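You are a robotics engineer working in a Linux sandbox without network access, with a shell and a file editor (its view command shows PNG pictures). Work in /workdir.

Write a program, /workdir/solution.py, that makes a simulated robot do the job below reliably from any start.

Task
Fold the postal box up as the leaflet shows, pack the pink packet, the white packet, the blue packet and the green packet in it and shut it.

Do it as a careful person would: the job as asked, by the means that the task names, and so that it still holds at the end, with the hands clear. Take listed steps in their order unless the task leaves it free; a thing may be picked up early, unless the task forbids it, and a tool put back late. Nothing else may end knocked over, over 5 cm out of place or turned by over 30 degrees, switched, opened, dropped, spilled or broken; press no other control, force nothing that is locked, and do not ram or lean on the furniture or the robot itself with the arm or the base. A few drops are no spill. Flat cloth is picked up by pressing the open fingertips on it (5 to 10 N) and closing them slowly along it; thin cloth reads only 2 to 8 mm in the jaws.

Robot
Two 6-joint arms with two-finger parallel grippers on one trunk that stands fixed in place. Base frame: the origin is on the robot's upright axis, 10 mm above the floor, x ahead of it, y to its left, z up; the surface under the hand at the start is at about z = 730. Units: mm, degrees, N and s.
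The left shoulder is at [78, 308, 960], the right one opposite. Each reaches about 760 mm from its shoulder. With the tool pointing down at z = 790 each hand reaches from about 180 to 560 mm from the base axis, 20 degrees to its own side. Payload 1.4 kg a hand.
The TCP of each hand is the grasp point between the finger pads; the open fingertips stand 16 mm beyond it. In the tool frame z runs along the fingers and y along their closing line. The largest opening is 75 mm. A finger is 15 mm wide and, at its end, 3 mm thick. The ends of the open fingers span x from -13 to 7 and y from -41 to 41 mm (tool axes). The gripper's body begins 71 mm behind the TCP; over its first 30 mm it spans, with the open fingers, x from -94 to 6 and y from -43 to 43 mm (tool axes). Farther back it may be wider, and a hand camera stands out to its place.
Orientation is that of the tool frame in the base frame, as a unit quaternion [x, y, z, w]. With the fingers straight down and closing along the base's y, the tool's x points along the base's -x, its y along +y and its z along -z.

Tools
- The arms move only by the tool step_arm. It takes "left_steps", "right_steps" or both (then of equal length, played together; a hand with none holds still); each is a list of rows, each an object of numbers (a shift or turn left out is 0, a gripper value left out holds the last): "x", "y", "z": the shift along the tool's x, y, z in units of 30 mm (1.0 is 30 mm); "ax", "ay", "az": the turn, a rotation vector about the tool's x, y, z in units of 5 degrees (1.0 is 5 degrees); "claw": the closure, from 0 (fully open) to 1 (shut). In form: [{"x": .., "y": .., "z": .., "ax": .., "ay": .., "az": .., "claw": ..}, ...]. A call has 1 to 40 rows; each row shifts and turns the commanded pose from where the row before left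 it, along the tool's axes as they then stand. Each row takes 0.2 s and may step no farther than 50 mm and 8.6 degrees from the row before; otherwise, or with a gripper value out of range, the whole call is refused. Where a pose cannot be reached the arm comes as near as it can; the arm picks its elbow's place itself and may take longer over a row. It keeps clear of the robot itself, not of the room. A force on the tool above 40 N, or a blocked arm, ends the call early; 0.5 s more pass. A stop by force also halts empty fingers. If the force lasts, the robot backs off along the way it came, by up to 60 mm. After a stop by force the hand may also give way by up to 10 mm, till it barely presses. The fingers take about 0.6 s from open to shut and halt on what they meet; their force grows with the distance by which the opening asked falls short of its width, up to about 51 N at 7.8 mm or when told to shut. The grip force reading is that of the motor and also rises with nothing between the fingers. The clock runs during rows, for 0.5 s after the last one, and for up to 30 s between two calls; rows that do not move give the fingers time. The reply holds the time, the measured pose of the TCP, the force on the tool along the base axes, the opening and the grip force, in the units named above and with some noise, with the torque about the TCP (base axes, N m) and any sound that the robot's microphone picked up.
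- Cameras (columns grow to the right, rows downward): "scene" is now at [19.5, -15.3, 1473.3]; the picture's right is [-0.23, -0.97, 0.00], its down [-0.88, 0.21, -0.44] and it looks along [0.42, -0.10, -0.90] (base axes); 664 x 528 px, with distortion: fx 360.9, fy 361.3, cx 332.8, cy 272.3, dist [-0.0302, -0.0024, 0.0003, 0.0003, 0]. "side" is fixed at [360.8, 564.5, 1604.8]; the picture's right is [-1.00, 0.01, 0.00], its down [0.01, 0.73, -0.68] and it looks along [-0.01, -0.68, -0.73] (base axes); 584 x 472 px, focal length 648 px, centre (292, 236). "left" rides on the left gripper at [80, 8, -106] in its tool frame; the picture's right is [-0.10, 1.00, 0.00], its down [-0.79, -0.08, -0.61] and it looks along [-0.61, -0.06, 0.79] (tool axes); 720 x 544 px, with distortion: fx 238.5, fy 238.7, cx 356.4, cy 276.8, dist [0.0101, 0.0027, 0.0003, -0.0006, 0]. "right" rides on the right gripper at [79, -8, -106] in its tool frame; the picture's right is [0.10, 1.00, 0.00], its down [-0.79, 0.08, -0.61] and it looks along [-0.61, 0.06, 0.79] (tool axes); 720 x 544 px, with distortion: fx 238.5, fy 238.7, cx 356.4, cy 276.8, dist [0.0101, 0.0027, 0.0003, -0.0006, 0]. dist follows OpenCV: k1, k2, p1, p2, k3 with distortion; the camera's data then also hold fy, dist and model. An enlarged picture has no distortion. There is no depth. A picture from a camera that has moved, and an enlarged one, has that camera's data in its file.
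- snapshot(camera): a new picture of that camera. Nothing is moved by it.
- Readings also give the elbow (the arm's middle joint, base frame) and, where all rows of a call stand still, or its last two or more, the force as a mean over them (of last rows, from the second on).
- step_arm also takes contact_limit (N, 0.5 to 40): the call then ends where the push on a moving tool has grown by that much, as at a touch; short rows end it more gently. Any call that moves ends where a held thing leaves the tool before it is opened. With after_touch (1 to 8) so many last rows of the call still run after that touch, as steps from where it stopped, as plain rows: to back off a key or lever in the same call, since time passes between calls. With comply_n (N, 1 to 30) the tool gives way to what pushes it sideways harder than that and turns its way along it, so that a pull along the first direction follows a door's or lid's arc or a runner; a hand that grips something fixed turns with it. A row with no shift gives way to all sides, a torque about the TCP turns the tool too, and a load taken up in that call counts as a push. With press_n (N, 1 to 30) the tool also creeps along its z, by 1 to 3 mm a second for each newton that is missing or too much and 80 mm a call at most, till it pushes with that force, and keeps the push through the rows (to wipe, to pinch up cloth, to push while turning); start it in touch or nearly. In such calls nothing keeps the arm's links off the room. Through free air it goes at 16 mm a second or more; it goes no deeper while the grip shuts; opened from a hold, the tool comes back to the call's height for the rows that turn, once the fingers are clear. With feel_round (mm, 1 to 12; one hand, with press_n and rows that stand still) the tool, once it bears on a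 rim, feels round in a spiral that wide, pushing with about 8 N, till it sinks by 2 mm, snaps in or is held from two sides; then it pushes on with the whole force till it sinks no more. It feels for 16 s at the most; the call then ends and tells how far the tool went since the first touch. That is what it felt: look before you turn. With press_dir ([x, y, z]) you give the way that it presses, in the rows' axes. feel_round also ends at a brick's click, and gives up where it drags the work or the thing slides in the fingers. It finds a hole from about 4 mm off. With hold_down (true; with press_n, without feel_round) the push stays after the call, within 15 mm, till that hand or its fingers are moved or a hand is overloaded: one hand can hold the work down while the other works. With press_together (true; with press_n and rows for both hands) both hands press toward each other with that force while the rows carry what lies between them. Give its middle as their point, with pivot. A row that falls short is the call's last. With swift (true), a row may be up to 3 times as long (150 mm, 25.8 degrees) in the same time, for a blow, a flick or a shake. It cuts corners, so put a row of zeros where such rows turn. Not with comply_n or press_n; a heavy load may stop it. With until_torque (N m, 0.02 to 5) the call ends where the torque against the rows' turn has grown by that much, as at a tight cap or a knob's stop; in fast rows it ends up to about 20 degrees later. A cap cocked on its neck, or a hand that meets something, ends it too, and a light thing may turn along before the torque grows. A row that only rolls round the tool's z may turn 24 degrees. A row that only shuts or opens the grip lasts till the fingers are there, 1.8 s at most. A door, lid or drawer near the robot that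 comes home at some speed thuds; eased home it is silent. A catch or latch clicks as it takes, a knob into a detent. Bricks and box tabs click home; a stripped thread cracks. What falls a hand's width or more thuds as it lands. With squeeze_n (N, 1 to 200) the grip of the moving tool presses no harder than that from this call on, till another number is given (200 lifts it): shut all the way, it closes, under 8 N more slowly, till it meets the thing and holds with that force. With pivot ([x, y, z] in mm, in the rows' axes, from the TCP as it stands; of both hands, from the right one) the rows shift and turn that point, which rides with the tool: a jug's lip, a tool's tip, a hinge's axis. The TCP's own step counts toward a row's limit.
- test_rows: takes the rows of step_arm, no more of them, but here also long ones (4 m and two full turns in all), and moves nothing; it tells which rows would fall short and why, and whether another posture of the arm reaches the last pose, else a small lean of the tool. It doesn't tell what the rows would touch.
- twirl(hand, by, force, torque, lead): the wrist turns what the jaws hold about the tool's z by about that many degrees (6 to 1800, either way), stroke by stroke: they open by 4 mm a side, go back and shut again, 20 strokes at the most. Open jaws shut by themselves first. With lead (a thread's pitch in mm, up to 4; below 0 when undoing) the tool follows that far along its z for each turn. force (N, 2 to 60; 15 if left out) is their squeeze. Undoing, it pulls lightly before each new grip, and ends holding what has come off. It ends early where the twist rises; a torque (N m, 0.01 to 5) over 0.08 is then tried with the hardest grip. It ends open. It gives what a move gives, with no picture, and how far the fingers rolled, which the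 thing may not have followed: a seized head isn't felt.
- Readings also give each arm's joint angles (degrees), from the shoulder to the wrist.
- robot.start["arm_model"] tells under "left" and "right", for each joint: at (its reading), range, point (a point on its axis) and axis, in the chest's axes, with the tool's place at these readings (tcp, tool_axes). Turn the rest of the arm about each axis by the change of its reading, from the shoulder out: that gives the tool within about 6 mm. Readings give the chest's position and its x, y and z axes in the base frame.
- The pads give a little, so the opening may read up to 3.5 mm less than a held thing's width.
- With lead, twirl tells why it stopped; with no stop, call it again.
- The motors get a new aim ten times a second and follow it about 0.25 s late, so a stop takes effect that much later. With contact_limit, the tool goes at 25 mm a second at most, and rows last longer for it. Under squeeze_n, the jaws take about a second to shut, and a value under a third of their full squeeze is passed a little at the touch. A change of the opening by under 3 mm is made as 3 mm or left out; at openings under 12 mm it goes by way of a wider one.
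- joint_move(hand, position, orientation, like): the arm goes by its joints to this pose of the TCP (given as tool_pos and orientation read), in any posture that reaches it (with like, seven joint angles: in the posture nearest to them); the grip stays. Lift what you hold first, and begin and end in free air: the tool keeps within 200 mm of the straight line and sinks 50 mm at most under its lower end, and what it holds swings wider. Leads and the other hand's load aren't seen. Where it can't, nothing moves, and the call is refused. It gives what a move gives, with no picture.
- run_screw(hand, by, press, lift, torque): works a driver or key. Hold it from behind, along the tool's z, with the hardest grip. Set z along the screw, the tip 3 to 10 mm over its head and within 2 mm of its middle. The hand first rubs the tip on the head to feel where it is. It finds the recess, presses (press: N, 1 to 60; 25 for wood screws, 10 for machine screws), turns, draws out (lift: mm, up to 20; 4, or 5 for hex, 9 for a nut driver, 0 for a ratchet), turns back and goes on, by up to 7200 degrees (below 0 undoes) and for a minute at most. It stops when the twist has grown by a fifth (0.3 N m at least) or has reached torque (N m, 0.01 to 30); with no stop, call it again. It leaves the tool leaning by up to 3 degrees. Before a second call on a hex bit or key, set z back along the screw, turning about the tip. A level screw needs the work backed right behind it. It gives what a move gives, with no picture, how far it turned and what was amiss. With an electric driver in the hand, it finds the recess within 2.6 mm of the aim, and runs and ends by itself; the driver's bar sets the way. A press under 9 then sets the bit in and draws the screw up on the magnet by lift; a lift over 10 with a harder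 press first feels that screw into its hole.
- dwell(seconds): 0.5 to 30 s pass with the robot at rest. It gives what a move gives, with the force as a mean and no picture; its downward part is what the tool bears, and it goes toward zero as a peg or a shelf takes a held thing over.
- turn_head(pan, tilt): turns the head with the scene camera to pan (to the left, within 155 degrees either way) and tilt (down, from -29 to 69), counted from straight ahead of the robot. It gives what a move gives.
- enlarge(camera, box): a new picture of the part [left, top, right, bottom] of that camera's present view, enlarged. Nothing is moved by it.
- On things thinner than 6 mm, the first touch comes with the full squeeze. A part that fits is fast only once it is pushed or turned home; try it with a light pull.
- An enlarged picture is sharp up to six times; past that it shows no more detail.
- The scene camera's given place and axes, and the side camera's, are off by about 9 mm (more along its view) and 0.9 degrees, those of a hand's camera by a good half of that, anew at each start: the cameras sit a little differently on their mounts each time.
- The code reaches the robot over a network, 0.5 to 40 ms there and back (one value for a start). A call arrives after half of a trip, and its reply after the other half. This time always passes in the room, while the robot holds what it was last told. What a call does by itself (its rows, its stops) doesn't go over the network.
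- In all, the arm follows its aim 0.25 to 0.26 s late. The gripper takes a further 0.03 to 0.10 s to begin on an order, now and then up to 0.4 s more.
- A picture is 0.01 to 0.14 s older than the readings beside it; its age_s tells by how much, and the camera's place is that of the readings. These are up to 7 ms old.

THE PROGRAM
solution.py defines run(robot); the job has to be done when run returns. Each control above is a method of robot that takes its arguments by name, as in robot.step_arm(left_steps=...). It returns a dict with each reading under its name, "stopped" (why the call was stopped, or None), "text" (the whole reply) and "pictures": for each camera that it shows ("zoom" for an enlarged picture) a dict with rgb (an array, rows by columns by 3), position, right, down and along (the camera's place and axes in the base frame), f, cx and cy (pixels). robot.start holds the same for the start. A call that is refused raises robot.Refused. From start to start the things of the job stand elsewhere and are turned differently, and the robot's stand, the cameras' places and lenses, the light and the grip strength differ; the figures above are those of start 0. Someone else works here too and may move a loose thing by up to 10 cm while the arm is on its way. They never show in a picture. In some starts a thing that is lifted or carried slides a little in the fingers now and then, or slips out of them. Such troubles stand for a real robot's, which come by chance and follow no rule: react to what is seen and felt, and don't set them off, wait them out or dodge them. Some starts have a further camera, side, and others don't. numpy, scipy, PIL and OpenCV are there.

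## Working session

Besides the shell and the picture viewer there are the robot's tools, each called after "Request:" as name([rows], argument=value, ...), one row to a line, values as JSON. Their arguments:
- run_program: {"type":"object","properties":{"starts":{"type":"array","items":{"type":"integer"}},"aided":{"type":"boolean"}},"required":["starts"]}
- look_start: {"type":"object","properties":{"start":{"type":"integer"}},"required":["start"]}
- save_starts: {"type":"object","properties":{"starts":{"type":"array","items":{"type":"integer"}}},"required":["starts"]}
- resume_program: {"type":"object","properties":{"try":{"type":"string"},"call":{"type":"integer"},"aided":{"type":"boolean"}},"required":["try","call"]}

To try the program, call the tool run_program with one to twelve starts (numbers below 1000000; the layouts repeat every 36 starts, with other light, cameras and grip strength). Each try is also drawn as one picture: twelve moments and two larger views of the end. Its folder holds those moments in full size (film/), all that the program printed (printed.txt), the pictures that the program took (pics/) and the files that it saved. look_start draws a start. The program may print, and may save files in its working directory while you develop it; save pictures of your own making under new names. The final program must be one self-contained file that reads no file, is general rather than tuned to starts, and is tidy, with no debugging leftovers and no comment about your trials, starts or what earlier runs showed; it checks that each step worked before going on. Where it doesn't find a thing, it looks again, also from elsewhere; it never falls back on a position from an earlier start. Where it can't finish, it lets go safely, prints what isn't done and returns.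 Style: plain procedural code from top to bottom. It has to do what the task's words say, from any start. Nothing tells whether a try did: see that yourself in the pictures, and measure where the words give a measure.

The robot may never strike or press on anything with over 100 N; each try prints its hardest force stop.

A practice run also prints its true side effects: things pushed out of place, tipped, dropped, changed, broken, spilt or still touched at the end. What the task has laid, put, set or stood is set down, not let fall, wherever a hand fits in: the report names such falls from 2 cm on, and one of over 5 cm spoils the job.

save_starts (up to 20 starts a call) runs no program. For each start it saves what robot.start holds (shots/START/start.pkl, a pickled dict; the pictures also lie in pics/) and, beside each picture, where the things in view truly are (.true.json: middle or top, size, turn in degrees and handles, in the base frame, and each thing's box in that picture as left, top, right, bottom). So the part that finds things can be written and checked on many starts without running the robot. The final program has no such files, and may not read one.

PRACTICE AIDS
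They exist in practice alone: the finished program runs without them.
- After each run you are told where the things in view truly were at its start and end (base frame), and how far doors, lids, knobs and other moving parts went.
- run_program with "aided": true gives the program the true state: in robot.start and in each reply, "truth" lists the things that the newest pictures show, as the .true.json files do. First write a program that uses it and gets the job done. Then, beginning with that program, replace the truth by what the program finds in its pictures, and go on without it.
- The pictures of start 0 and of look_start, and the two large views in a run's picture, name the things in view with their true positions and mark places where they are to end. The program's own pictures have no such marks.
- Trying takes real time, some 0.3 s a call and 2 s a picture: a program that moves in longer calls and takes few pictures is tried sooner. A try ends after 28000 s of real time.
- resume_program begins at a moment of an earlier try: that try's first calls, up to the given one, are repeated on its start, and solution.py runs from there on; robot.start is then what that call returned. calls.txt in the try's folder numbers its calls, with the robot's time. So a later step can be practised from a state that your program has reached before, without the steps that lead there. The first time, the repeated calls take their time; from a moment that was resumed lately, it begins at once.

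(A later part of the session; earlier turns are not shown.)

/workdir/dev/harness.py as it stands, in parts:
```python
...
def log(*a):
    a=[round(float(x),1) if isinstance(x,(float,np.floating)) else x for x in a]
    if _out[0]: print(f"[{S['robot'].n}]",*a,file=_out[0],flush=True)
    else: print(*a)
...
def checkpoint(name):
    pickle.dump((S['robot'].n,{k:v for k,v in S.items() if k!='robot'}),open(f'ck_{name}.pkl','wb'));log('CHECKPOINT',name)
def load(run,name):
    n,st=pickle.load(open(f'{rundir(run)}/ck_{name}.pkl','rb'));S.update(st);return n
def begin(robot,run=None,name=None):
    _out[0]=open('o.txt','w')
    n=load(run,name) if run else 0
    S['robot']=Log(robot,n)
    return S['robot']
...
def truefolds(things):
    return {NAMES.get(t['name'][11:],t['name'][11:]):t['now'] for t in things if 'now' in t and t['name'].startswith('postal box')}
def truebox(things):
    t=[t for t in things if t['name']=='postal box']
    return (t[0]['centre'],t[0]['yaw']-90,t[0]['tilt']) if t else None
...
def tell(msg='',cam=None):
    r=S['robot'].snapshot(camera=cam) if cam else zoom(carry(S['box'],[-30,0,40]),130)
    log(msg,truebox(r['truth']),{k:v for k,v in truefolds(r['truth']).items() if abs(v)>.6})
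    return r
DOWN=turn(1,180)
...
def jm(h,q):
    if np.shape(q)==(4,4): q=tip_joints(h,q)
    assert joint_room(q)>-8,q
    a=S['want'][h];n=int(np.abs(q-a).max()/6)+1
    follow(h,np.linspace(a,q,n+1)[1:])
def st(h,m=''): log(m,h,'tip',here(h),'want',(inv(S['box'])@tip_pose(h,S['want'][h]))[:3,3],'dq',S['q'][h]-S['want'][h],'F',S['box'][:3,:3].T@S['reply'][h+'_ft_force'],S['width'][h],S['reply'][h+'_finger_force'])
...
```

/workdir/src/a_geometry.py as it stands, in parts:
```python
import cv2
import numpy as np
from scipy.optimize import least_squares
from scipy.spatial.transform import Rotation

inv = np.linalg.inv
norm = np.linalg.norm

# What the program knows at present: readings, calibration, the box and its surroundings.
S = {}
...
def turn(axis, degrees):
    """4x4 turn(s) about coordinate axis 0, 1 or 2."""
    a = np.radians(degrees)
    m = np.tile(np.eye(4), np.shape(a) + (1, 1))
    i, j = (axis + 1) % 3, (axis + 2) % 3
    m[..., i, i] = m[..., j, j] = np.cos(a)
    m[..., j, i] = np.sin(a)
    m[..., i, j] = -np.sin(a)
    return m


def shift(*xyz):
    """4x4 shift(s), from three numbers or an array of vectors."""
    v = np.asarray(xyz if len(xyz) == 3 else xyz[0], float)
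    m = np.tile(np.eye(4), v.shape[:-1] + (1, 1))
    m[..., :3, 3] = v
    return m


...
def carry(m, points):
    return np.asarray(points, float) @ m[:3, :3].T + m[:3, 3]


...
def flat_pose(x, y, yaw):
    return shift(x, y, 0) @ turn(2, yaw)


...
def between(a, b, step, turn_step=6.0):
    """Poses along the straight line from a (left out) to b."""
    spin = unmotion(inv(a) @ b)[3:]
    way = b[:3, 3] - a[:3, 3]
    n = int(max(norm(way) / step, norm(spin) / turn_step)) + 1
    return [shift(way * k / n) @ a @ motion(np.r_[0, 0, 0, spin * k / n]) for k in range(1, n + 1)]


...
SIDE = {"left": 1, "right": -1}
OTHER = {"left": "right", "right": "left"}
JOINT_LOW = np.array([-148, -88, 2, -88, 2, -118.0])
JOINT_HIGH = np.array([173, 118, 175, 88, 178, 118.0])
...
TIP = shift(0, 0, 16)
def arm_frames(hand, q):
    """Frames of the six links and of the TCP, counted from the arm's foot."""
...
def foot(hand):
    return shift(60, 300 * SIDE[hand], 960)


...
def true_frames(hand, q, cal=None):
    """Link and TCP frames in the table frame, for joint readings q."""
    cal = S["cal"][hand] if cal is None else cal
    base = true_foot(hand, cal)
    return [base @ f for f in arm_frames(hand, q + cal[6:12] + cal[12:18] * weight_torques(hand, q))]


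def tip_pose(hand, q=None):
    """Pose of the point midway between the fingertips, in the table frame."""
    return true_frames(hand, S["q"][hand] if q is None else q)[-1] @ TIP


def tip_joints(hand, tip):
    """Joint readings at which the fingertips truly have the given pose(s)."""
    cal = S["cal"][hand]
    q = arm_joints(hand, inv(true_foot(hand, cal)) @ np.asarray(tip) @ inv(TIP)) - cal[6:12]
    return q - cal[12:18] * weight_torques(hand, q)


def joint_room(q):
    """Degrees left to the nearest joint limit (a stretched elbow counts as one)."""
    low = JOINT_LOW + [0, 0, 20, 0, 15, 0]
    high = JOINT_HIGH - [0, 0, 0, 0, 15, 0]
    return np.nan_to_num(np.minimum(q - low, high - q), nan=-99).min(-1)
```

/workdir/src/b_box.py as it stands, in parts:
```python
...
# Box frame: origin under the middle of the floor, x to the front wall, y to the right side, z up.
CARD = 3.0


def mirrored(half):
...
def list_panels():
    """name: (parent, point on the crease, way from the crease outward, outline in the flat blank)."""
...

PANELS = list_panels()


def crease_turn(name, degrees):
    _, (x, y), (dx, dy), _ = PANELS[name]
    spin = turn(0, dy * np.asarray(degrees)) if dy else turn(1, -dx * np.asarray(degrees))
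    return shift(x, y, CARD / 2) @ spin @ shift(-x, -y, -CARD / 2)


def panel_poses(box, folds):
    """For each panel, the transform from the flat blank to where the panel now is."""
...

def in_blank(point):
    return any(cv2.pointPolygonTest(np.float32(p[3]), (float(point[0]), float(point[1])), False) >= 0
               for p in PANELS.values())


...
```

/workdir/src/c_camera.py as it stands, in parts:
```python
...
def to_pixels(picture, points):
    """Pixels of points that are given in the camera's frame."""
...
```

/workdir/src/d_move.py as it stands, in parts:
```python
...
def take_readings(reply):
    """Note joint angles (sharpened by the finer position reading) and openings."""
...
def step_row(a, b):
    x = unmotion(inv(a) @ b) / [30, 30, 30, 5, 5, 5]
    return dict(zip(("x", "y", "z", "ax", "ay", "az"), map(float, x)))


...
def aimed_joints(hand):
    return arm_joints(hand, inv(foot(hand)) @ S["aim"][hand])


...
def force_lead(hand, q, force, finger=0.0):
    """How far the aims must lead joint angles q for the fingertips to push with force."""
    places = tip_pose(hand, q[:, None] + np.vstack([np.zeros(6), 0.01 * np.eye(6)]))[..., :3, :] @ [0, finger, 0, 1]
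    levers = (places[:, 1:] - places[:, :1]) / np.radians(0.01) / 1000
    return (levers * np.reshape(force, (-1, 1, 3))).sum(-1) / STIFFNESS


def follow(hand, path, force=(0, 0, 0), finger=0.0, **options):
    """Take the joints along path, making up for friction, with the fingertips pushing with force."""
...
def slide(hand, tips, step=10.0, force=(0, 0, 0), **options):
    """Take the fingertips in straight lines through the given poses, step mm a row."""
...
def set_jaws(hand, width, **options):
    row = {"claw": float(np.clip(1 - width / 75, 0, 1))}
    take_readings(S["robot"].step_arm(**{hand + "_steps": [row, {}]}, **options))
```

View /workdir/dev/a.png

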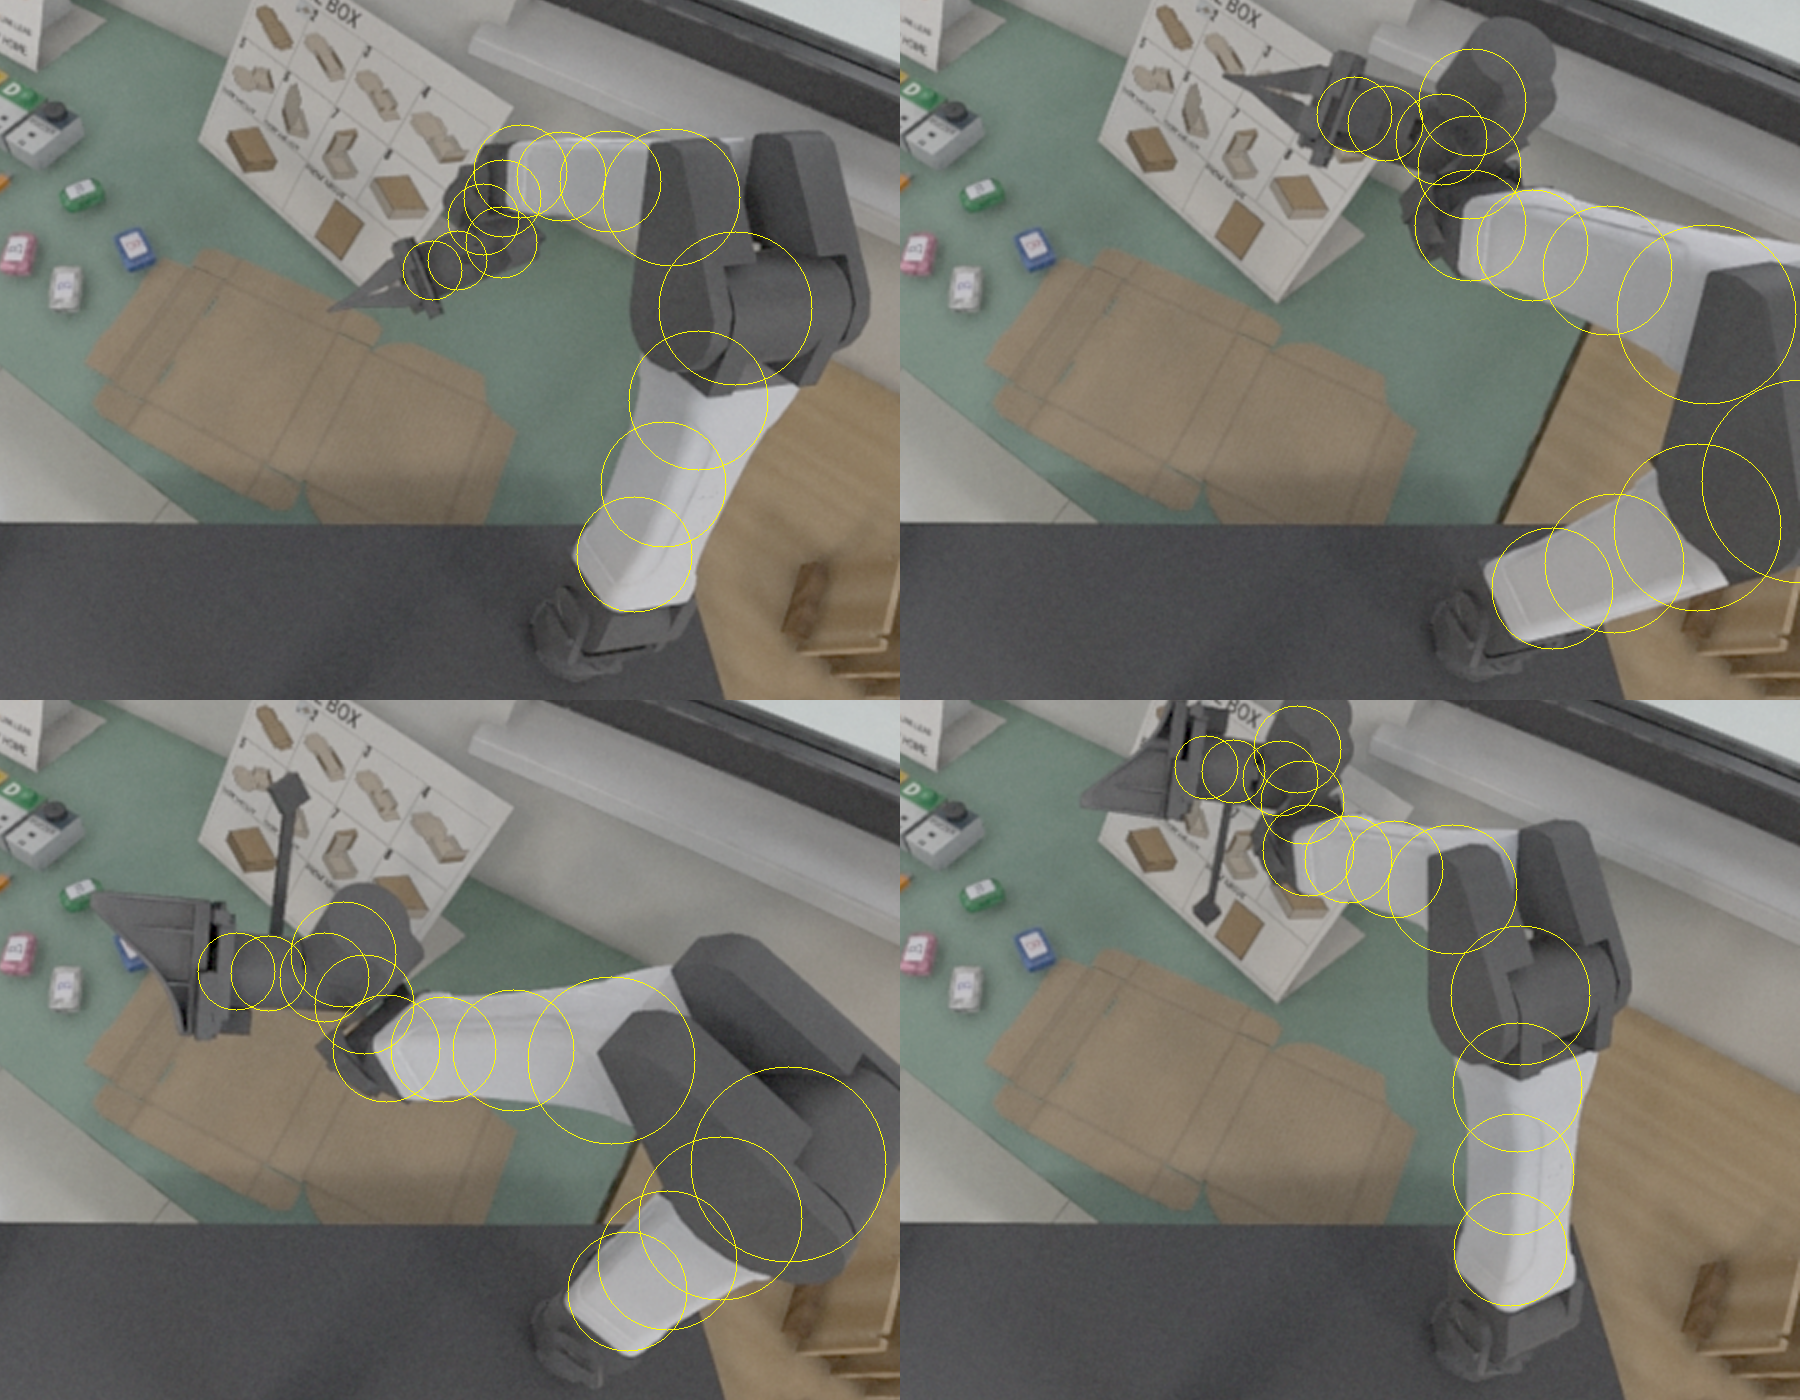

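```bash
cd /workdir && cat > src/e_room.py <<'E'
# ---------------------------------------------------------------- room to move

# The robot as balls: (link, x, y, z, radius) for the arm, (x, y, z, radius) from the fingertips for the hand.
ARM_BALLS = [(1, 0, 0, 20, 50), (1, 0, 0, 105, 45), (1, 0, 0, 185, 45), (1, 0, 0, 264, 58), (2, 50, 0, 55, 52),
             (2, 115, 0, 60, 40), (2, 180, 0, 60, 38), (2, 245, 0, 60, 46), (3, 37, 0, 25, 40),
             (3, 74, 0, 60, 42), (3, 74, 0, 0, 38)]
PALM_BALLS = np.array([(-44, 0, -150, 31), (-44, 0, -122, 31), (-83, 0, -118, 18),
                       (10, 0, -138, 14), (45, 0, -138, 16), (87, 0, -136, 26)]
                      + [(x, y, -95, 19) for x in (-80, -44, -7) for y in (-30, 0, 30)], float)
BODY = len(ARM_BALLS) + len(PALM_BALLS)


def list_finger_balls():
    balls = []
    for depth in (1, 7, 14, 22, 31, 41, 52, 64, 76):
        radius = np.interp(depth, (0, 28, 70), (1, 3, 12))
        back = np.interp(depth, (0, 48, 60, 68), (-5, -48, -65, -92)) + radius
        for x in np.linspace(7 - radius, back, int((7 - radius - back) / (7 + radius)) + 2):
            balls += [(x, radius, -depth, radius), (x, -radius, -depth, radius)]
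    return np.array(balls)


FINGER_BALLS = list_finger_balls()


def placed(pose, balls):
    centres = balls[..., :3] @ np.swapaxes(pose[..., :3, :3], -1, -2) + pose[..., None, :3, 3]
    return np.concatenate([centres, np.broadcast_to(balls[..., 3:], centres.shape[:-1] + (1,))], -1)


def finger_balls(width):
    return FINGER_BALLS + np.sign(FINGER_BALLS) * [0, 0.5, 0, 0] * np.asarray(width, float)[..., None, None]


def robot_balls(hand, q, width):
    """All balls of one arm, in the table frame: the first BODY of them are not fingers."""
    frames = true_frames(hand, q)
    tip = frames[-1] @ TIP
    return np.concatenate([placed(frames[ball[0]], np.array([ball[1:]], float)) for ball in ARM_BALLS]
                          + [placed(tip, PALM_BALLS), placed(tip, finger_balls(width))], -2)


def block_gaps(balls, pose, half):
    """Distance of each ball from a block with that middle pose and those half sizes."""
    beyond = np.abs((balls[..., :3] - pose[..., None, :3, 3]) @ pose[..., :3, :3]) - half
    outside = np.maximum(beyond, 0)
    return np.sqrt((outside * outside).sum(-1)) + np.minimum(beyond.max(-1), 0) - balls[..., 3]


def ball_gaps(balls, others):
    """Distance of each ball from the nearest of the others."""
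    others = others.reshape(-1, 4)
    gaps = cdist(balls.reshape(-1, 4)[:, :3], others[:, :3]) - others[:, 3]
    return gaps.min(1).reshape(balls.shape[:-1]) - balls[..., 3]


def trunk_blocks():
    """The robot's shoulder plate and the mast of its head."""
    return [(shift(40, 0, 830 - S["table_z"]), (120, 430, 30)), (shift(-30, 0, 1200 - S["table_z"]), (50, 40, 350))]


def panel_blocks(box, folds):
    blocks = {}
    for name, pose in panel_poses(box, folds).items():
        outline = np.array(PANELS[name][3])
        low, high = outline.min(0), outline.max(0)
        blocks[name] = (pose @ shift(*(low + high) / 2, CARD / 2), np.r_[(high - low) / 2, CARD / 2])
    return blocks
E
sed -i 's/^from scipy.spatial.transform import Rotation/from scipy.spatial.distance import cdist\nfrom scipy.spatial.transform import Rotation/' src/a_geometry.py
cat > solution.py <<'E'
exec(open('/workdir/dev/harness.py').read())
import re
def run(robot):
    robot=begin(robot,12,'cal')
    rng=np.random.default_rng(0);out=[]
    jm('left',tip_joints('left',shift(400,130,60)@turn(2,-20)@turn(1,-20)@DOWN));set_jaws('left',75)
    h='right';jm(h,tip_joints(h,shift(400,-200,120)@turn(1,-10)@DOWN))
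    O=robot_balls('left',S['q']['left'],75)
    while len(out)<150:
        q=rng.uniform([-30,-10,50,-30,30,-110],[80,80,160,85,150,110]);B=robot_balls(h,q,0)
        if B[:,2].min()<0: continue
        g=block_gaps(B[4:],*trunk_blocks()[0]);g2=ball_gaps(B,O);g3=ball_gaps(B[11:],B[:3])
        m=[g.min(),g2.min(),g3.min()];k=len(out)%2
        if not(-10<m[k]<50) or m[1-k]<60 or m[2]<40: continue
        a=aimed_joints(h);path=np.linspace(a,q,25);P=robot_balls(h,path,0)
        if min(block_gaps(P[:,4:],*trunk_blocks()[0]).min(),ball_gaps(P,O).min())<m[k]-.1: continue
        T=foot(h)@arm_frames(h,path)[-1]
        r=robot.test_rows(right_steps=[step_row(x,y) for x,y in zip(T,T[1:])])
        out.append((k,round(m[k]),[g.argmin()+4,g2.argmin()][k],r['text']))
    pickle.dump(out,open('t.pkl','wb'))
E
```

```text
(no output)
```

Request:
resume_program(try="012_start25", call=94)

```text
start 25: the program ran to its end; ended at 168 s after 153 calls; force stops 0; side effects: none; picture: runs/020_start25/film.png
truly, at the start (base frame, mm): postal box middle [399.0, -1.0, 736.0], turned 151.0 degrees; packet middle [579.0, 335.0, 748.0], turned -2.0 degrees; postal box inside top [398.0, -2.0, 738.0], turned 151.0 degrees; packet middle [517.0, 255.0, 744.0], turned 3.0 degrees; packet middle [587.0, 162.0, 745.0], turned -153.0 degrees; packet middle [694.0, 255.0, 749.0], turned -61.0 degrees; postal box back wall middle [344.0, -103.0, 736.0], turned to -0.0 degrees (shut 90.0, open 0.0); postal box right back ear middle [229.0, -40.0, 736.0], turned to 0.0 degrees (shut 90.0, open 0.0); postal box lid middle [291.0, -200.0, 736.0], turned to 0.0 degrees (shut 90.0, open 0.0); postal box right side middle [284.0, 61.0, 736.0], turned to 0.0 degrees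 (shut 90.0, open 0.0); postal box right lid wing middle [183.0, -145.0, 736.0], turned to 0.0 degrees (shut 90.0, open 0.0); postal box left back ear middle [459.0, -164.0, 736.0], turned to 0.0 degrees (shut 90.0, open 0.0); postal box left side middle [514.0, -63.0, 736.0], turned to 0.0 degrees (shut 90.0, open 0.0); postal box right front ear middle [340.0, 165.0, 736.0], turned to -0.0 degrees (shut 90.0, open 0.0); postal box left lid wing middle [395.0, -260.0, 736.0], turned to 0.0 degrees (shut 90.0, open 0.0); postal box front wall middle [454.0, 101.0, 736.0], turned to -0.0 degrees (shut 90.0, open 0.0)
truly, at the end (base frame, mm): postal box middle [399.0, -1.0, 736.0], turned 151.0 degrees; packet middle [579.0, 335.0, 748.0], turned -2.0 degrees; postal box inside top [398.0, -2.0, 738.0], turned 151.0 degrees; packet middle [517.0, 255.0, 744.0], turned 3.0 degrees; packet middle [587.0, 162.0, 745.0], turned -153.0 degrees; packet middle [694.0, 255.0, 749.0], turned -61.0 degrees; postal box right front ear middle [340.0, 165.0, 736.0], turned to -0.0 degrees (shut 90.0, open 0.0); postal box front wall middle [454.0, 101.0, 736.0], turned to -0.0 degrees (shut 90.0, open 0.0); postal box wall top middle [467.0, 125.0, 736.0], turned to -0.0 degrees (shut 90.0, open 0.0); postal box inner wall middle [480.0, 148.0, 736.0], turned to 0.0 degrees (shut 90.0, open 0.0); postal box left lid wing middle [395.0, -260.0, 736.0], turned to 0.0 degrees (shut 90.0, open 0.0); postal box right side middle [284.0, 61.0, 736.0], turned to 0.0 degrees (shut 90.0, open 0.0); postal box left back ear middle [459.0, -164.0, 736.0], turned to 0.0 degrees (shut 90.0, open 0.0); postal box lid middle [291.0, -200.0, 736.0], turned to 0.0 degrees (shut 90.0, open 0.0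); postal box back wall middle [344.0, -103.0, 736.0], turned to -0.0 degrees (shut 90.0, open 0.0); postal box left front ear middle [570.0, 40.0, 736.0], turned to -0.0 degrees (shut 90.0, open 0.0)
truly, parts that move: postal box back wall turns from 90 (shut) to 0 (open) degrees: -0 at the start, -0 to -0 on the way, -0 at the end; postal box right back ear turns from 90 (shut) to 0 (open) degrees: 0 at the start, 0 to 0 on the way, 0 at the end; postal box lid turns from 90 (shut) to 0 (open) degrees: 0 at the start, 0 to 0 on the way, 0 at the end; postal box right side turns from 90 (shut) to 0 (open) degrees: 0 at the start, 0 to 0 on the way, 0 at the end; postal box right lid wing turns from 90 (shut) to 0 (open) degrees: 0 at the start, 0 to 0 on the way, 0 at the end; postal box left back ear turns from 90 (shut) to 0 (open) degrees: 0 at the start, 0 to 0 on the way, 0 at the end; postal box left side turns from 90 (shut) to 0 (open) degrees: 0 at the start, 0 to 0 on the way, 0 at the end; postal box right front ear turns from 90 (shut) to 0 (open) degrees: -0 at the start, -0 to -0 on the way, -0 at the end
```

```bash
cd /workdir && python3 - <<'E'
import pickle,glob,collections
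o=pickle.load(open(glob.glob('runs/020*/t.pkl')[0],'rb'))
for t in list({x[3][:70]:x[3] for x in o}.values())[:6]: print(t[:400])
for k in (0,1):
    print([(g,int(i),'X' if 'meet' in t or 'other' in t else '?' if 'short by' in t else '') for kk,g,i,t in sorted(o) if kk==k])
E
```

```text
right hand would fall short: row 24 (row 24: the arm would meet the robot's body; short by 1.0 mm and 4.0 degrees; no clear posture reaches the last pose from here; it does with the tool turned by [-10.0, 4.0, -10.0] degrees about the base axes)
every row is in reach
right hand would fall short: row 23, 24 (row 23: the arm would meet the other arm; short by 5.0 mm and 1.0 degrees; no clear posture reaches the last pose from here)
right hand would fall short: row 24 (row 24: the arm would meet the other arm; short by 21.0 mm and 6.0 degrees; no clear posture reaches the last pose from here; it does with the tool turned by [11.0, -7.0, 8.0] degrees about the base axes)
right hand would fall short: row 22, 23, 24 (row 22: the arm would meet the robot's body; short by 7.0 mm and 3.0 degrees; no clear posture reaches the last pose from here)
[(-8, 10, 'X'), (-8, 19, 'X'), (-7, 19, 'X'), (-5, 25, 'X'), (-3, 16, ''), (-3, 19, ''), (-3, 38, 'X'), (-3, 39, 'X'), (-2, 16, ''), (-2, 22, ''), (-2, 26, 'X'), (-2, 26, 'X'), (-1, 10, ''), (2, 32, 'X'), (2, 88, ''), (4, 16, ''), (5, 16, ''), (6, 78, ''), (7, 31, ''), (10, 23, ''), (10, 25, ''), (11, 10, ''), (11, 16, ''), (12, 16, ''), (12, 22, ''), (12, 27, ''), (13, 38, ''), (14, 16, ''), (16, 16, ''), (16, 16, ''), (16, 16, ''), (19, 16, ''), (20, 10, ''), (21, 27, ''), (22, 16, ''), (24, 17, ''), (25, 26, ''), (26, 19, ''), (29, 16, ''), (29, 38, ''), (29, 72, ''), (30, 16, ''), (31, 16, ''), (31, 16, ''), (33, 16, ''), (33, 25, ''), (34, 20, ''),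 (35, 23, ''), (37, 16, ''), (37, 16, ''), (38, 30, ''), (38, 31, ''), (39, 16, ''), (39, 26, ''), (39, 26, ''), (40, 31, ''), (41, 16, ''), (41, 16, ''), (41, 16, ''), (41, 27, ''), (42, 25, ''), (43, 16, ''), (44, 16, ''), (44, 19, ''), (44, 19, ''), (44, 27, ''), (45, 16, ''), (46, 20, ''), (46, 25, ''), (47, 16, ''), (48, 16, ''), (49, 16, ''), (49, 25, ''), (50, 16, ''), (50, 20, '')]
[(-8, 19, ''), (-7, 16, ''), (-6, 30, 'X'), (-4, 19, ''), (-3, 19, ''), (-3, 98, ''), (-1, 19, ''), (-1, 55, 'X'), (1, 9, 'X'), (1, 13, 'X'), (1, 19, ''), (2, 17, 'X'), (2, 88, ''), (3, 27, ''), (4, 9, ''), (4, 16, ''), (4, 98, ''), (5, 9, ''), (5, 22, ''), (6, 25, ''), (7, 18, ''), (7, 89, ''), (8, 8, ''), (8, 9, 'X'), (9, 44, ''), (10, 70, ''), (11, 9, ''), (12, 10, ''), (12, 30, 'X'), (12, 88, ''), (15, 9, ''), (15, 9, ''), (15, 9, ''), (15, 19, ''), (16, 17, ''), (17, 9, ''), (17, 16, ''), (18, 9, ''), (19, 10, ''), (22, 9, ''), (22, 31, ''), (24, 16, ''), (24, 38, ''), (25, 7, ''), (29, 26, ''), (30, 19, ''), (31, 7, ''), (31, 9, ''), (31, 9, ''), (32, 98, ''), (33, 19, ''), (34, 98, ''), (37, 17, ''), (38, 16, ''), (38, 45, ''), (40, 9, ''), (40, 9, ''), (41, 9, ''), (41, 28, ''), (42, 19, ''), (43, 19, ''), (44, 9, ''), (45, 9, ''), (45, 25, ''), (45, 30, ''), (45, 88, ''), (46, 9, ''), (46, 16, ''), (46, 25, ''), (47, 9, ''), (47, 19, ''), (48, 26, ''), (48, 28, ''), (50, 19, ''), (50, 22, '')]
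```

```bash
cd /workdir && cat >> src/e_room.py <<'E'


def work_blocks(box=None, folds=None):
    """The box's panels and the packets, as they are or as they would be."""
    blocks = panel_blocks(S["box"] if box is None else box, {**S["folds"], **(folds or {})})
    for name, pose in S["packets"].items():
        blocks[name] = (pose @ shift(0, 0, PACKETS[name][2] / 2), np.array(PACKETS[name]) / 2)
    return blocks


def spare_room(balls, blocks, touch=()):
    """Millimetres to spare for each pose of an arm. Its fingers may meet what touch names."""
    near = balls[..., 4:, :]
    own = norm(balls[..., 11:, None, :3] - balls[..., None, :3, :3], axis=-1).min(-1) - balls[..., 11:, 3] - 55
    spare = [own.min(-1)] + [block_gaps(near, *block).min(-1) - 8 for block in trunk_blocks() + S["obstacles"]]
    gaps = {name: block_gaps(near, *block) for name, block in blocks.items()}
    gaps["table"] = near[..., 2] - near[..., 3]
    for name, gap in gaps.items():
        spare.append(1.5 * gap[..., :BODY - 4].min(-1) - 3)
        if name not in touch:
            spare.append(3 * gap[..., BODY - 4:].min(-1) - 3)
    return np.min(spare, axis=0)


def joint_line(a, b, step):
    return np.linspace(a, b, int(np.abs((b - a) * [1, 1, 1, 0.7, 0.6, 0.6]).max() / step) + 2)


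def find_way(hand, goal):
    """Joint waypoints that take an arm to goal through free air, or None."""
    blocks, other = work_blocks(), OTHER[hand]
    others = robot_balls(other, np.array([S["q"][other], aimed_joints(other)]), S["width"][other])

    def spare(path):
        balls = robot_balls(hand, path, S["width"][hand])
        return np.minimum(spare_room(balls, blocks), ball_gaps(balls, others).min(-1) - 15)

    def free(a, b):
        path = joint_line(a, b, 1.5)
        from_ends = np.abs(path[:, None] - ends).max(-1)
        return (spare(path) > np.minimum((at_ends - 2 + 0.7 * from_ends).min(-1), 18)).all()

    ends = np.array([S["q"][hand], goal])
    at_ends = spare(ends)
    if free(*ends):
        return [goal]
    rng = np.random.default_rng(0)
    trees = [[ends[0]]], [[ends[1]]]
    for k in range(400):
        grown, facing = trees[k % 2], trees[1 - k % 2]
        branch = grown[rng.integers(len(grown))]
        q = branch[-1] + rng.uniform(0.3, 1.5) * rng.normal([0, -10, -6, 8, 0, 0], [8, 6, 8, 12, 8, 12])
        if joint_room(q) > 2 and q[1] > -35 and free(branch[-1], q):
            grown.append(branch + [q])
            for rest in sorted(facing, key=lambda way: norm(way[-1] - q))[:2] + facing[-1:]:
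                if free(q, rest[-1]):
                    return (grown[-1] + rest[::-1])[::1 - 2 * (k % 2)][1:]
    return None


def travel(hand, goal):
    """Take an arm to joint angles goal through free air."""
    for _ in range(3):
        way = find_way(hand, goal)
        if way is None:
            break
        way = [S["q"][hand]] + way
        if follow(hand, np.vstack([joint_line(a, b, 5)[1:] for a, b in zip(way, way[1:])])):
            return
    raise GiveUp(f"the {hand} arm finds no free way")


def park(*hands):
    for hand in hands:
        if np.abs(S["want"][hand] - PARKED).max() > 1:
            travel(hand, PARKED)


# A move is a dict: hand, tips (fingertip poses in the box frame, the first in free air), widths,
# forces (box frame), touch, cost, and the folds or box poses that it brings about on the way.

def make_move(hand, tips, widths, touch, cost, forces=(0, 0, 0), **more):
    return dict(hand=hand, tips=np.array(tips), widths=np.broadcast_to(widths, len(tips)), touch=touch, cost=cost,
                forces=np.broadcast_to(forces, (len(tips), 3)), **more)


def within_reach(moves):
    """The moves that the joints allow, the most promising first."""
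    found = []
    for hand in SIDE:
        own = [move for move in moves if move["hand"] == hand]
        if own:
            paths = tip_joints(hand, S["box"] @ np.concatenate([move["tips"] for move in own]))
            for move, path in zip(own, np.split(paths, np.cumsum([len(move["tips"]) for move in own]))):
                room = joint_room(path).min()
                if room > 2 and np.abs(np.diff(path, axis=0)).max() < 100:
                    found.append({**move, "path": path, "score": min(2 * room, 30) - move["cost"]})
    return sorted(found, key=lambda move: -move["score"])


def measure_room(move):
    """Note in move the room that it takes, and give the millimetres that it has to spare."""
    hand, path = move["hand"], move["path"]
    aims = path + force_lead(hand, path, move["forces"] @ S["box"][:3, :3].T)
    balls, aimed = robot_balls(hand, path, move["widths"]), robot_balls(hand, aims, move["widths"])
    move["balls"] = np.concatenate([balls, aimed[np.abs(aims - path).max(1) > 1]])[:, OUTER_BALLS]
    blocks = work_blocks(S["box"] @ move.get("boxes", np.eye(4)), move.get("folds"))
    return min(spare_room(balls, blocks, move["touch"]).min(), 30,
               block_gaps(aimed[:, 4:], *trunk_blocks()[0]).min() - 8,
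               10 * np.minimum(aims - JOINT_LOW - [0, 0, 15, 0, 5, 0], JOINT_HIGH - [0, 0, 0, 0, 5, 0] - aims).min())


def choose(moves, holds=None):
    """The best move, with the best of the holds for the other hand under "hold". None if nothing fits."""
    best, best_score = None, -np.inf
    holds_of = {}
    for move in within_reach(moves)[:400]:
        if move["score"] + 30 <= best_score + 3:
            break
        spare, other = measure_room(move), OTHER[move["hand"]]
        if spare <= 0 or move["score"] + spare <= best_score:
            continue
        if holds is None:
            best, best_score = move, move["score"] + spare
            continue
        if other not in holds_of:
            rated = [(measure_room(hold), hold) for hold in within_reach([h for h in holds if h["hand"] == other])]
            holds_of[other] = [pair for pair in rated if pair[0] > 0]
        for hold_spare, hold in holds_of[other]:
            score = move["score"] + hold["score"] - 30
            if score + min(spare, hold_spare) > best_score:
                both = min(spare, hold_spare, ball_gaps(hold["balls"][1:], move["balls"]).min() - 15)
                if both > 0 and score + both > best_score:
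                    best, best_score = {**move, "hold": hold}, score + both
    return best and {**best, "score": best_score}


def begin_move(move):
    """Bring the hand, with the right opening, to the move's first pose."""
    hand = move["hand"]
    if abs(S["width"][hand] - move["widths"][0]) > 2:
        set_jaws(hand, move["widths"][0])
    goal = tip_joints(hand, S["box"] @ move["tips"][0])
    travel(hand, goal if joint_room(goal) > -3 else move["path"][0])


def go_through(move, first, last, step=4.0, **options):
    """Play the move's poses first to last, with its forces, step mm a row."""
    tips, forces, widths = [], [], []
    for i in range(first, last + 1):
        part = between(move["tips"][max(i - 1, 0)], move["tips"][i], step, min(step, 6))
        tips += part
        forces += list(np.linspace(move["forces"][max(i - 1, 0)], move["forces"][i], len(part) + 1)[1:])
        widths += list(np.linspace(move["widths"][max(i - 1, 0)], move["widths"][i], len(part) + 1)[1:])
    path = tip_joints(move["hand"], S["box"] @ np.array(tips))
    if not np.isfinite(path).all():
        return False
    options.setdefault("jaws", widths)
    return follow(move["hand"], path, np.array(forces) @ S["box"][:3, :3].T,
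                  move.get("finger", 0) * np.array(widths) / 2, **options)
E
python3 - <<'E'
import re
p='/workdir/src/e_room.py';s=open(p).read()
s=s.replace("FINGER_BALLS = list_finger_balls()\n","""FINGER_BALLS = list_finger_balls()
OUTER_BALLS = np.r_[3:BODY, BODY + np.flatnonzero(np.isin(FINGER_BALLS[:, 2], (-1, -41, -76)))]
PARKED = np.array([-45, 10, 80, 80, 90, 0.0])
""")
open(p,'w').write(s)
p='/workdir/src/d_move.py';s=open(p).read()
s=s.replace("""    places = tip_pose(hand, q[:, None] + np.vstack([np.zeros(6), 0.01 * np.eye(6)]))[..., :3, :] @ [0, finger, 0, 1]
""","""    tips = tip_pose(hand, q[:, None] + np.vstack([np.zeros(6), 0.01 * np.eye(6)]))
    places = tips[..., :3, 3] + tips[..., :3, 1] * np.reshape(finger, (-1, 1, 1))
""")
open(p,'w').write(s)
p='/workdir/src/a_geometry.py';s=open(p).read()
s=s.replace("S = {}\n","""S = {}


class GiveUp(Exception):
    \"\"\"A step cannot be done.\"\"\"
""",1)
s=s.replace("""    m = np.tile(np.eye(4), np.shape(a) + (1, 1))
    i, j""","""    m = np.zeros(np.shape(a) + (4, 4)) + EYE
    i, j""").replace("    m = np.tile(np.eye(4), v.shape[:-1] + (1, 1))\n","    m = np.zeros(v.shape[:-1] + (4, 4)) + EYE\n").replace("norm = np.linalg.norm\n","norm = np.linalg.norm\nEYE = np.eye(4)\n").replace("import cv2\n","from itertools import product\n\nimport cv2\n",1)
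open(p,'w').write(s)
p='/workdir/src/b_box.py';s=open(p).read()
s=s.replace("CARD = 3.0\n",'''CARD = 3.0
PACKETS = {"pink": (70, 44, 26), "white": (72, 42, 19), "blue": (66, 46, 21), "green": (68, 42, 28)}
''')
s=s.replace('''def crease_turn(name, degrees):
    _, (x, y), (dx, dy), _ = PANELS[name]
    spin = turn(0, dy * np.asarray(degrees)) if dy else turn(1, -dx * np.asarray(degrees))
    return shift(x, y, CARD / 2) @ spin @ shift(-x, -y, -CARD / 2)
''','''def crease_turn(name, degrees):
    return CREASES[name] @ turn(0, degrees) @ inv(CREASES[name])
''').replace('''PANELS = list_panels()
''','''PANELS = list_panels()
# A crease's frame in the flat blank: x along it, y out across its panel, z toward the box's inside.
CREASES = {name: shift(*at, CARD / 2) @ turn(2, np.degrees(np.arctan2(way[1], way[0])) - 90)
           for name, (parent, at, way, _) in PANELS.items() if parent}
''').replace('''def in_blank''','''def crease_frame(name, folds=None):
    """The crease's frame in the box frame, turned with its panel."""
    return panel_poses(EYE, {**S["folds"], **(folds or {})})[name] @ CREASES[name]


def in_blank''')
open(p,'w').write(s)
E
cat > src/h_fold.py <<'E'
# ---------------------------------------------------------------- folding

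def pointing(heading, lean=0.0):
    """Fingers down, camera toward heading, leaning by lean within the fingers' own plane (positive:
    the camera rises). The lower corner of the fingertips lies at the origin."""
    return turn(2, heading) @ turn(1, -lean) @ turn(0, 180) @ shift(np.interp(lean, (-4, 4), (-6, 4)), 0, 0)


def floor_holds(places, press=16.0):
    """Ways to hold the box down with both fingertips on flat card."""
    holds = []
    for hand, (x, y), heading, lean in product(SIDE, places, range(0, 360, 30), (-25, 5, 22, 40)):
        tip = shift(x, y, CARD) @ pointing(heading, lean)
        holds.append(make_move(hand, [shift(0, 0, 65) @ tip, shift(0, 0, 8) @ tip, tip, tip], 60,
                               ("table", "floor", "back", "lid"), abs(lean) / 8,
                               [(0, 0, 0)] * 3 + [(0, 0, -press)]))
    return holds


def take_hold(hold):
    begin_move(hold)
    return go_through(hold, 1, 1, 12) and go_through(hold, 2, 2, 2.5) and go_through(hold, 3, 3)


def leave_hold(hold):
    slide(hold["hand"], tip_pose(hold["hand"]))
    slide(hold["hand"], shift(0, 0, 65) @ tip_pose(hold["hand"]), 10)


def pinch_moves(name, length, start, end):
    """One fingertip bears on the floor while the other takes the panel's edge up, from start to end degrees."""
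    crease = crease_frame(name, {name: 0})
    angles = np.radians(np.linspace(start, end, 7))
    inside = 71 - length
    edge = (length - 1.5j) * np.exp(1j * angles) + inside - 1.5j
    first_roll = np.clip(start - 55, -2, 30)
    height = (edge[0] * np.exp(-1j * np.radians(first_roll))).imag
    rolls = np.minimum(np.degrees(np.angle(edge) - np.arcsin(height / np.abs(edge))), 36)
    widths = np.r_[75, 75, 75, 75, (edge * np.exp(-1j * np.radians(rolls))).real]
    spans = shift(0, -inside, 1.5) @ turn(0, np.r_[[first_roll] * 4, rolls]) @ shift(np.outer(widths / 2, (0, 1, 0)))
    spans = np.concatenate([spans, [spans[-1], shift(0, 0, 25) @ spans[-1] @ shift(0, 0, 50)]])
    spans[:2] = shift([(0, 0, 60), (0, 0, 8)]) @ spans[:2]
    push = crease[:3, :3] @ ((0, -5, -20) if start < 8 else (0, -3, -17))
    forces = [(0, 0, 0)] * 3 + [push * (0, 0, 1)] + [push] * 7 + [(0, 0, 0)] * 2
    return [make_move(hand, crease @ shift(along, 0, 0) @ spans @ pointing(heading, lean), np.r_[widths, widths[-1], 75],
                      ("table", PANELS[name][0], name, "inner"), abs(lean) / 4 + abs(along) / 15, forces,
                      finger=0.9 if heading == 0 else -0.9,
                      folds={name: np.r_[[start] * 4, np.degrees(angles), end, end - 25]})
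            for hand, along, heading, lean in product(SIDE, (-55, -28, 0, 28, 55), (0, 180), (-30, -18, -6, 6, 18, 30))]


def pinch_up(name, length, end):
    """Fold a panel that lies on the table up toward end degrees."""
    start = S["folds"][name]
    move = choose(pinch_moves(name, length, start, end))
    if move is None:
        return False
    hand = move["hand"]
    log("pinch", name, hand, move["score"], move["path"][3])
    park(OTHER[hand])
    begin_move(move)
    if go_through(move, 1, 1, 12) and go_through(move, 2, 2, 2.5) and go_through(move, 3, 3):
        st(hand, "press")
        shut = move["widths"][10] - (8 if end < 80 else 0)
        go_through(move, 4, 4, jaws=shut, squeeze_n=12 if start < 8 else 9)
        take_readings(S["robot"].dwell(seconds=0.5))
        st(hand, "shut")
        go_through(move, 5, 10, 2.5, jaws=shut)
        take_readings(S["robot"].dwell(seconds=S.get("dwell", 0.5)))
        st(hand, "up"); tell("up", hand)
    slide(hand, tip_pose(hand), jaws=75)
    slide(hand, S["box"] @ move["tips"][12], 10, squeeze_n=200)
    return True


def ear_moves(name, end):
    """Push an ear round with the shut fingers, from where it stands to end degrees."""
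    angles = np.linspace(S["folds"][name], end, 8)
    frames = crease_frame(name, {name: angles})
    upward = np.sign(frames[0][2, 0])
    moves = []
    for heading, lean, roll in product(range(0, 360, 30), (-25, 0, 20), (-25, 0, 25)):
        lie = turn(2, heading) @ turn(0, roll) @ turn(1, -lean) @ turn(0, 180)
        balls = FINGER_BALLS[:, :3] @ lie[:3, :3].T @ frames[:, :3, :3]
        reach = np.where(upward * balls[..., 0] < 22.5, balls[..., 2] + FINGER_BALLS[:, 3], -99)
        share = np.exp(reach - reach.max(1, keepdims=True))
        out = 36 - (share * balls[..., 1]).sum(1) / share.sum(1)
        places = np.c_[np.zeros(8), out, -1.5 - reach.max(1), np.ones(8)]
        tips = shift(np.einsum("nij,nj->ni", frames, places)[:, :3]) @ lie
        before = shift(-8 * frames[0, :3, 2]) @ tips[0]
        after = shift(-20 * frames[-1, :3, 2]) @ tips[-1]
        tips = [shift(0, 0, 45) @ before, before, *tips, after, shift(0, 0, 45) @ after]
        forces = np.vstack([np.zeros((3, 3)), 1.2 * frames[1:, :3, 2], np.zeros((2, 3))])
        moves += [make_move(hand, tips, 0, (name,), (abs(lean) + abs(roll)) / 6 + reach[-1].max() / 3, forces,
                            folds={name: np.r_[angles[0], angles[0], angles, end - 25, end - 25]}) for hand in SIDE]
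    return moves
E
cat >> dev/harness.py <<'E'
def truth_state(things):
    S.setdefault('folds',{n:0. for n in CREASES});S.setdefault('packets',{});S.setdefault('obstacles',[])
    S['folds'].update(truefolds(things))
    if truebox(things): c,yaw,_=truebox(things);S['box']=flat_pose(c[0],c[1],yaw)
    for t in things:
        if t['name']=='packet':
            n=min(PACKETS,key=lambda n:norm(np.sort(PACKETS[n])-np.sort(t['size'])));S['packets'][n]=flat_pose(*t['centre'][:2],t['yaw'])
def true_leaflet(t):
    F=flat_pose(*t['centre'][:2],t['yaw'])
    if F[:2,1]@F[:2,3]<0: F=F@turn(2,180)
    return [(F@shift(0,-96,0)@turn(0,60)@shift(0,152,-60),(210,152,60))]
def see(msg=''):
    r=tell(msg);truth_state(r['truth'])
def sidez(half=120,at=(0,0,40)):
    x,y=to_pixels(S['side_picture'],carry(inv(S['side'])@S['box'],at)).astype(int).tolist()
    return S['robot'].enlarge(camera='side',box=[max(x-half,0),max(0,y-int(half*.8)),min(x+half,583),min(471,y+int(half*.8))])
E
cat > solution.py <<'E'
exec(open('/workdir/dev/harness.py').read())
def run(robot):
    robot=begin(robot,12,'cal');see()
    S['obstacles']=true_leaflet({'centre': [721.0, -131.0, 867.0],'yaw': -140.0})
    for name in ('left side','right side'):
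        for k in range(4):
            a=S['folds'][name]
            if a>80: break
            S['dwell']=20 if name[0]=='r' and a>8 else .5
            log(pinch_up(name,48,42 if a<8 else 118));see()
    park('left','right');see()
    checkpoint('sides')
E
```

```text
(no output)
```

Request:
resume_program(try="012_start25", call=94, aided=true)

```text
start 25: the program ran to its end; ended at 352 s after 103 calls; force stops 0; side effects: none; picture: runs/021_start25/film.png
truly, at the start (base frame, mm): postal box middle [399.0, -1.0, 736.0], turned 151.0 degrees; packet middle [579.0, 335.0, 748.0], turned -2.0 degrees; postal box inside top [398.0, -2.0, 738.0], turned 151.0 degrees; packet middle [517.0, 255.0, 744.0], turned 3.0 degrees; packet middle [587.0, 162.0, 745.0], turned -153.0 degrees; packet middle [694.0, 255.0, 749.0], turned -61.0 degrees; postal box back wall middle [344.0, -103.0, 736.0], turned to -0.0 degrees (shut 90.0, open 0.0); postal box right back ear middle [229.0, -40.0, 736.0], turned to 0.0 degrees (shut 90.0, open 0.0); postal box lid middle [291.0, -200.0, 736.0], turned to 0.0 degrees (shut 90.0, open 0.0); postal box right side middle [284.0, 61.0, 736.0], turned to 0.0 degrees (shut 90.0, open 0.0); postal box right lid wing middle [183.0, -145.0, 736.0], turned to 0.0 degrees (shut 90.0, open 0.0); postal box left back ear middle [459.0, -164.0, 736.0], turned to 0.0 degrees (shut 90.0, open 0.0); postal box left side middle [514.0, -63.0, 736.0], turned to 0.0 degrees (shut 90.0, open 0.0); postal box right front ear middle [340.0, 165.0, 736.0], turned to -0.0 degrees (shut 90.0, open 0.0); postal box left lid wing middle [395.0, -260.0, 736.0], turned to 0.0 degrees (shut 90.0, open 0.0); postal box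 front wall middle [454.0, 101.0, 736.0], turned to -0.0 degrees (shut 90.0, open 0.0)
truly, at the end (base frame, mm): postal box middle [383.0, -2.0, 736.0], turned 151.0 degrees; packet middle [579.0, 335.0, 748.0], turned -2.0 degrees; postal box inside top [383.0, -4.0, 738.0], turned 151.0 degrees; packet middle [517.0, 255.0, 744.0], turned 3.0 degrees; packet middle [587.0, 162.0, 745.0], turned -153.0 degrees; packet middle [694.0, 255.0, 749.0], turned -61.0 degrees; plywood divider middle [93.0, -647.0, 793.0], turned -127.0 degrees; plywood divider middle [71.0, -677.0, 793.0], turned -127.0 degrees; postal box lid flap middle [222.0, -293.0, 736.0], turned to 0.0 degrees (shut 90.0, open 0.0); plywood divider middle [48.0, -708.0, 793.0], turned -127.0 degrees; postal box left lid wing middle [377.0, -261.0, 736.0], turned to 0.0 degrees (shut 90.0, open 0.0); plywood divider middle [25.0, -738.0, 793.0], turned -127.0 degrees; divider holder middle [48.0, -708.0, 747.0], turned -127.0 degrees; postal box lid middle [273.0, -200.0, 736.0], turned to -0.0 degrees (shut 90.0, open 0.0); plywood divider middle [3.0, -769.0, 793.0], turned -127.0 degrees
truly, parts that move: postal box back wall turns from 90 (shut) to 0 (open) degrees: -0 at the start, -0 to 0.1 on the way, 0 at the end; postal box right back ear turns from 90 (shut) to 0 (open) degrees: 0 at the start, 0 to 0 on the way, 0 at the end; postal box lid turns from 90 (shut) to 0 (open) degrees: 0 at the start, -0.1 to 0 on the way, -0 at the end; postal box right side turns from 90 (shut) to 0 (open) degrees: 0 at the start, 0 to 79.8 on the way, 45.8 at the end; postal box right lid wing turns from 90 (shut) to 0 (open) degrees: 0 at the start, 0 to 0 on the way, 0 at the end; postal box left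 back ear turns from 90 (shut) to 0 (open) degrees: 0 at the start, 0 to 0 on the way, 0 at the end; postal box left side turns from 90 (shut) to 0 (open) degrees: 0 at the start, 0 to 114.2 on the way, 59.7 at the end; postal box right front ear turns from 90 (shut) to 0 (open) degrees: -0 at the start, -0 to 0.1 on the way, 0.1 at the end
```

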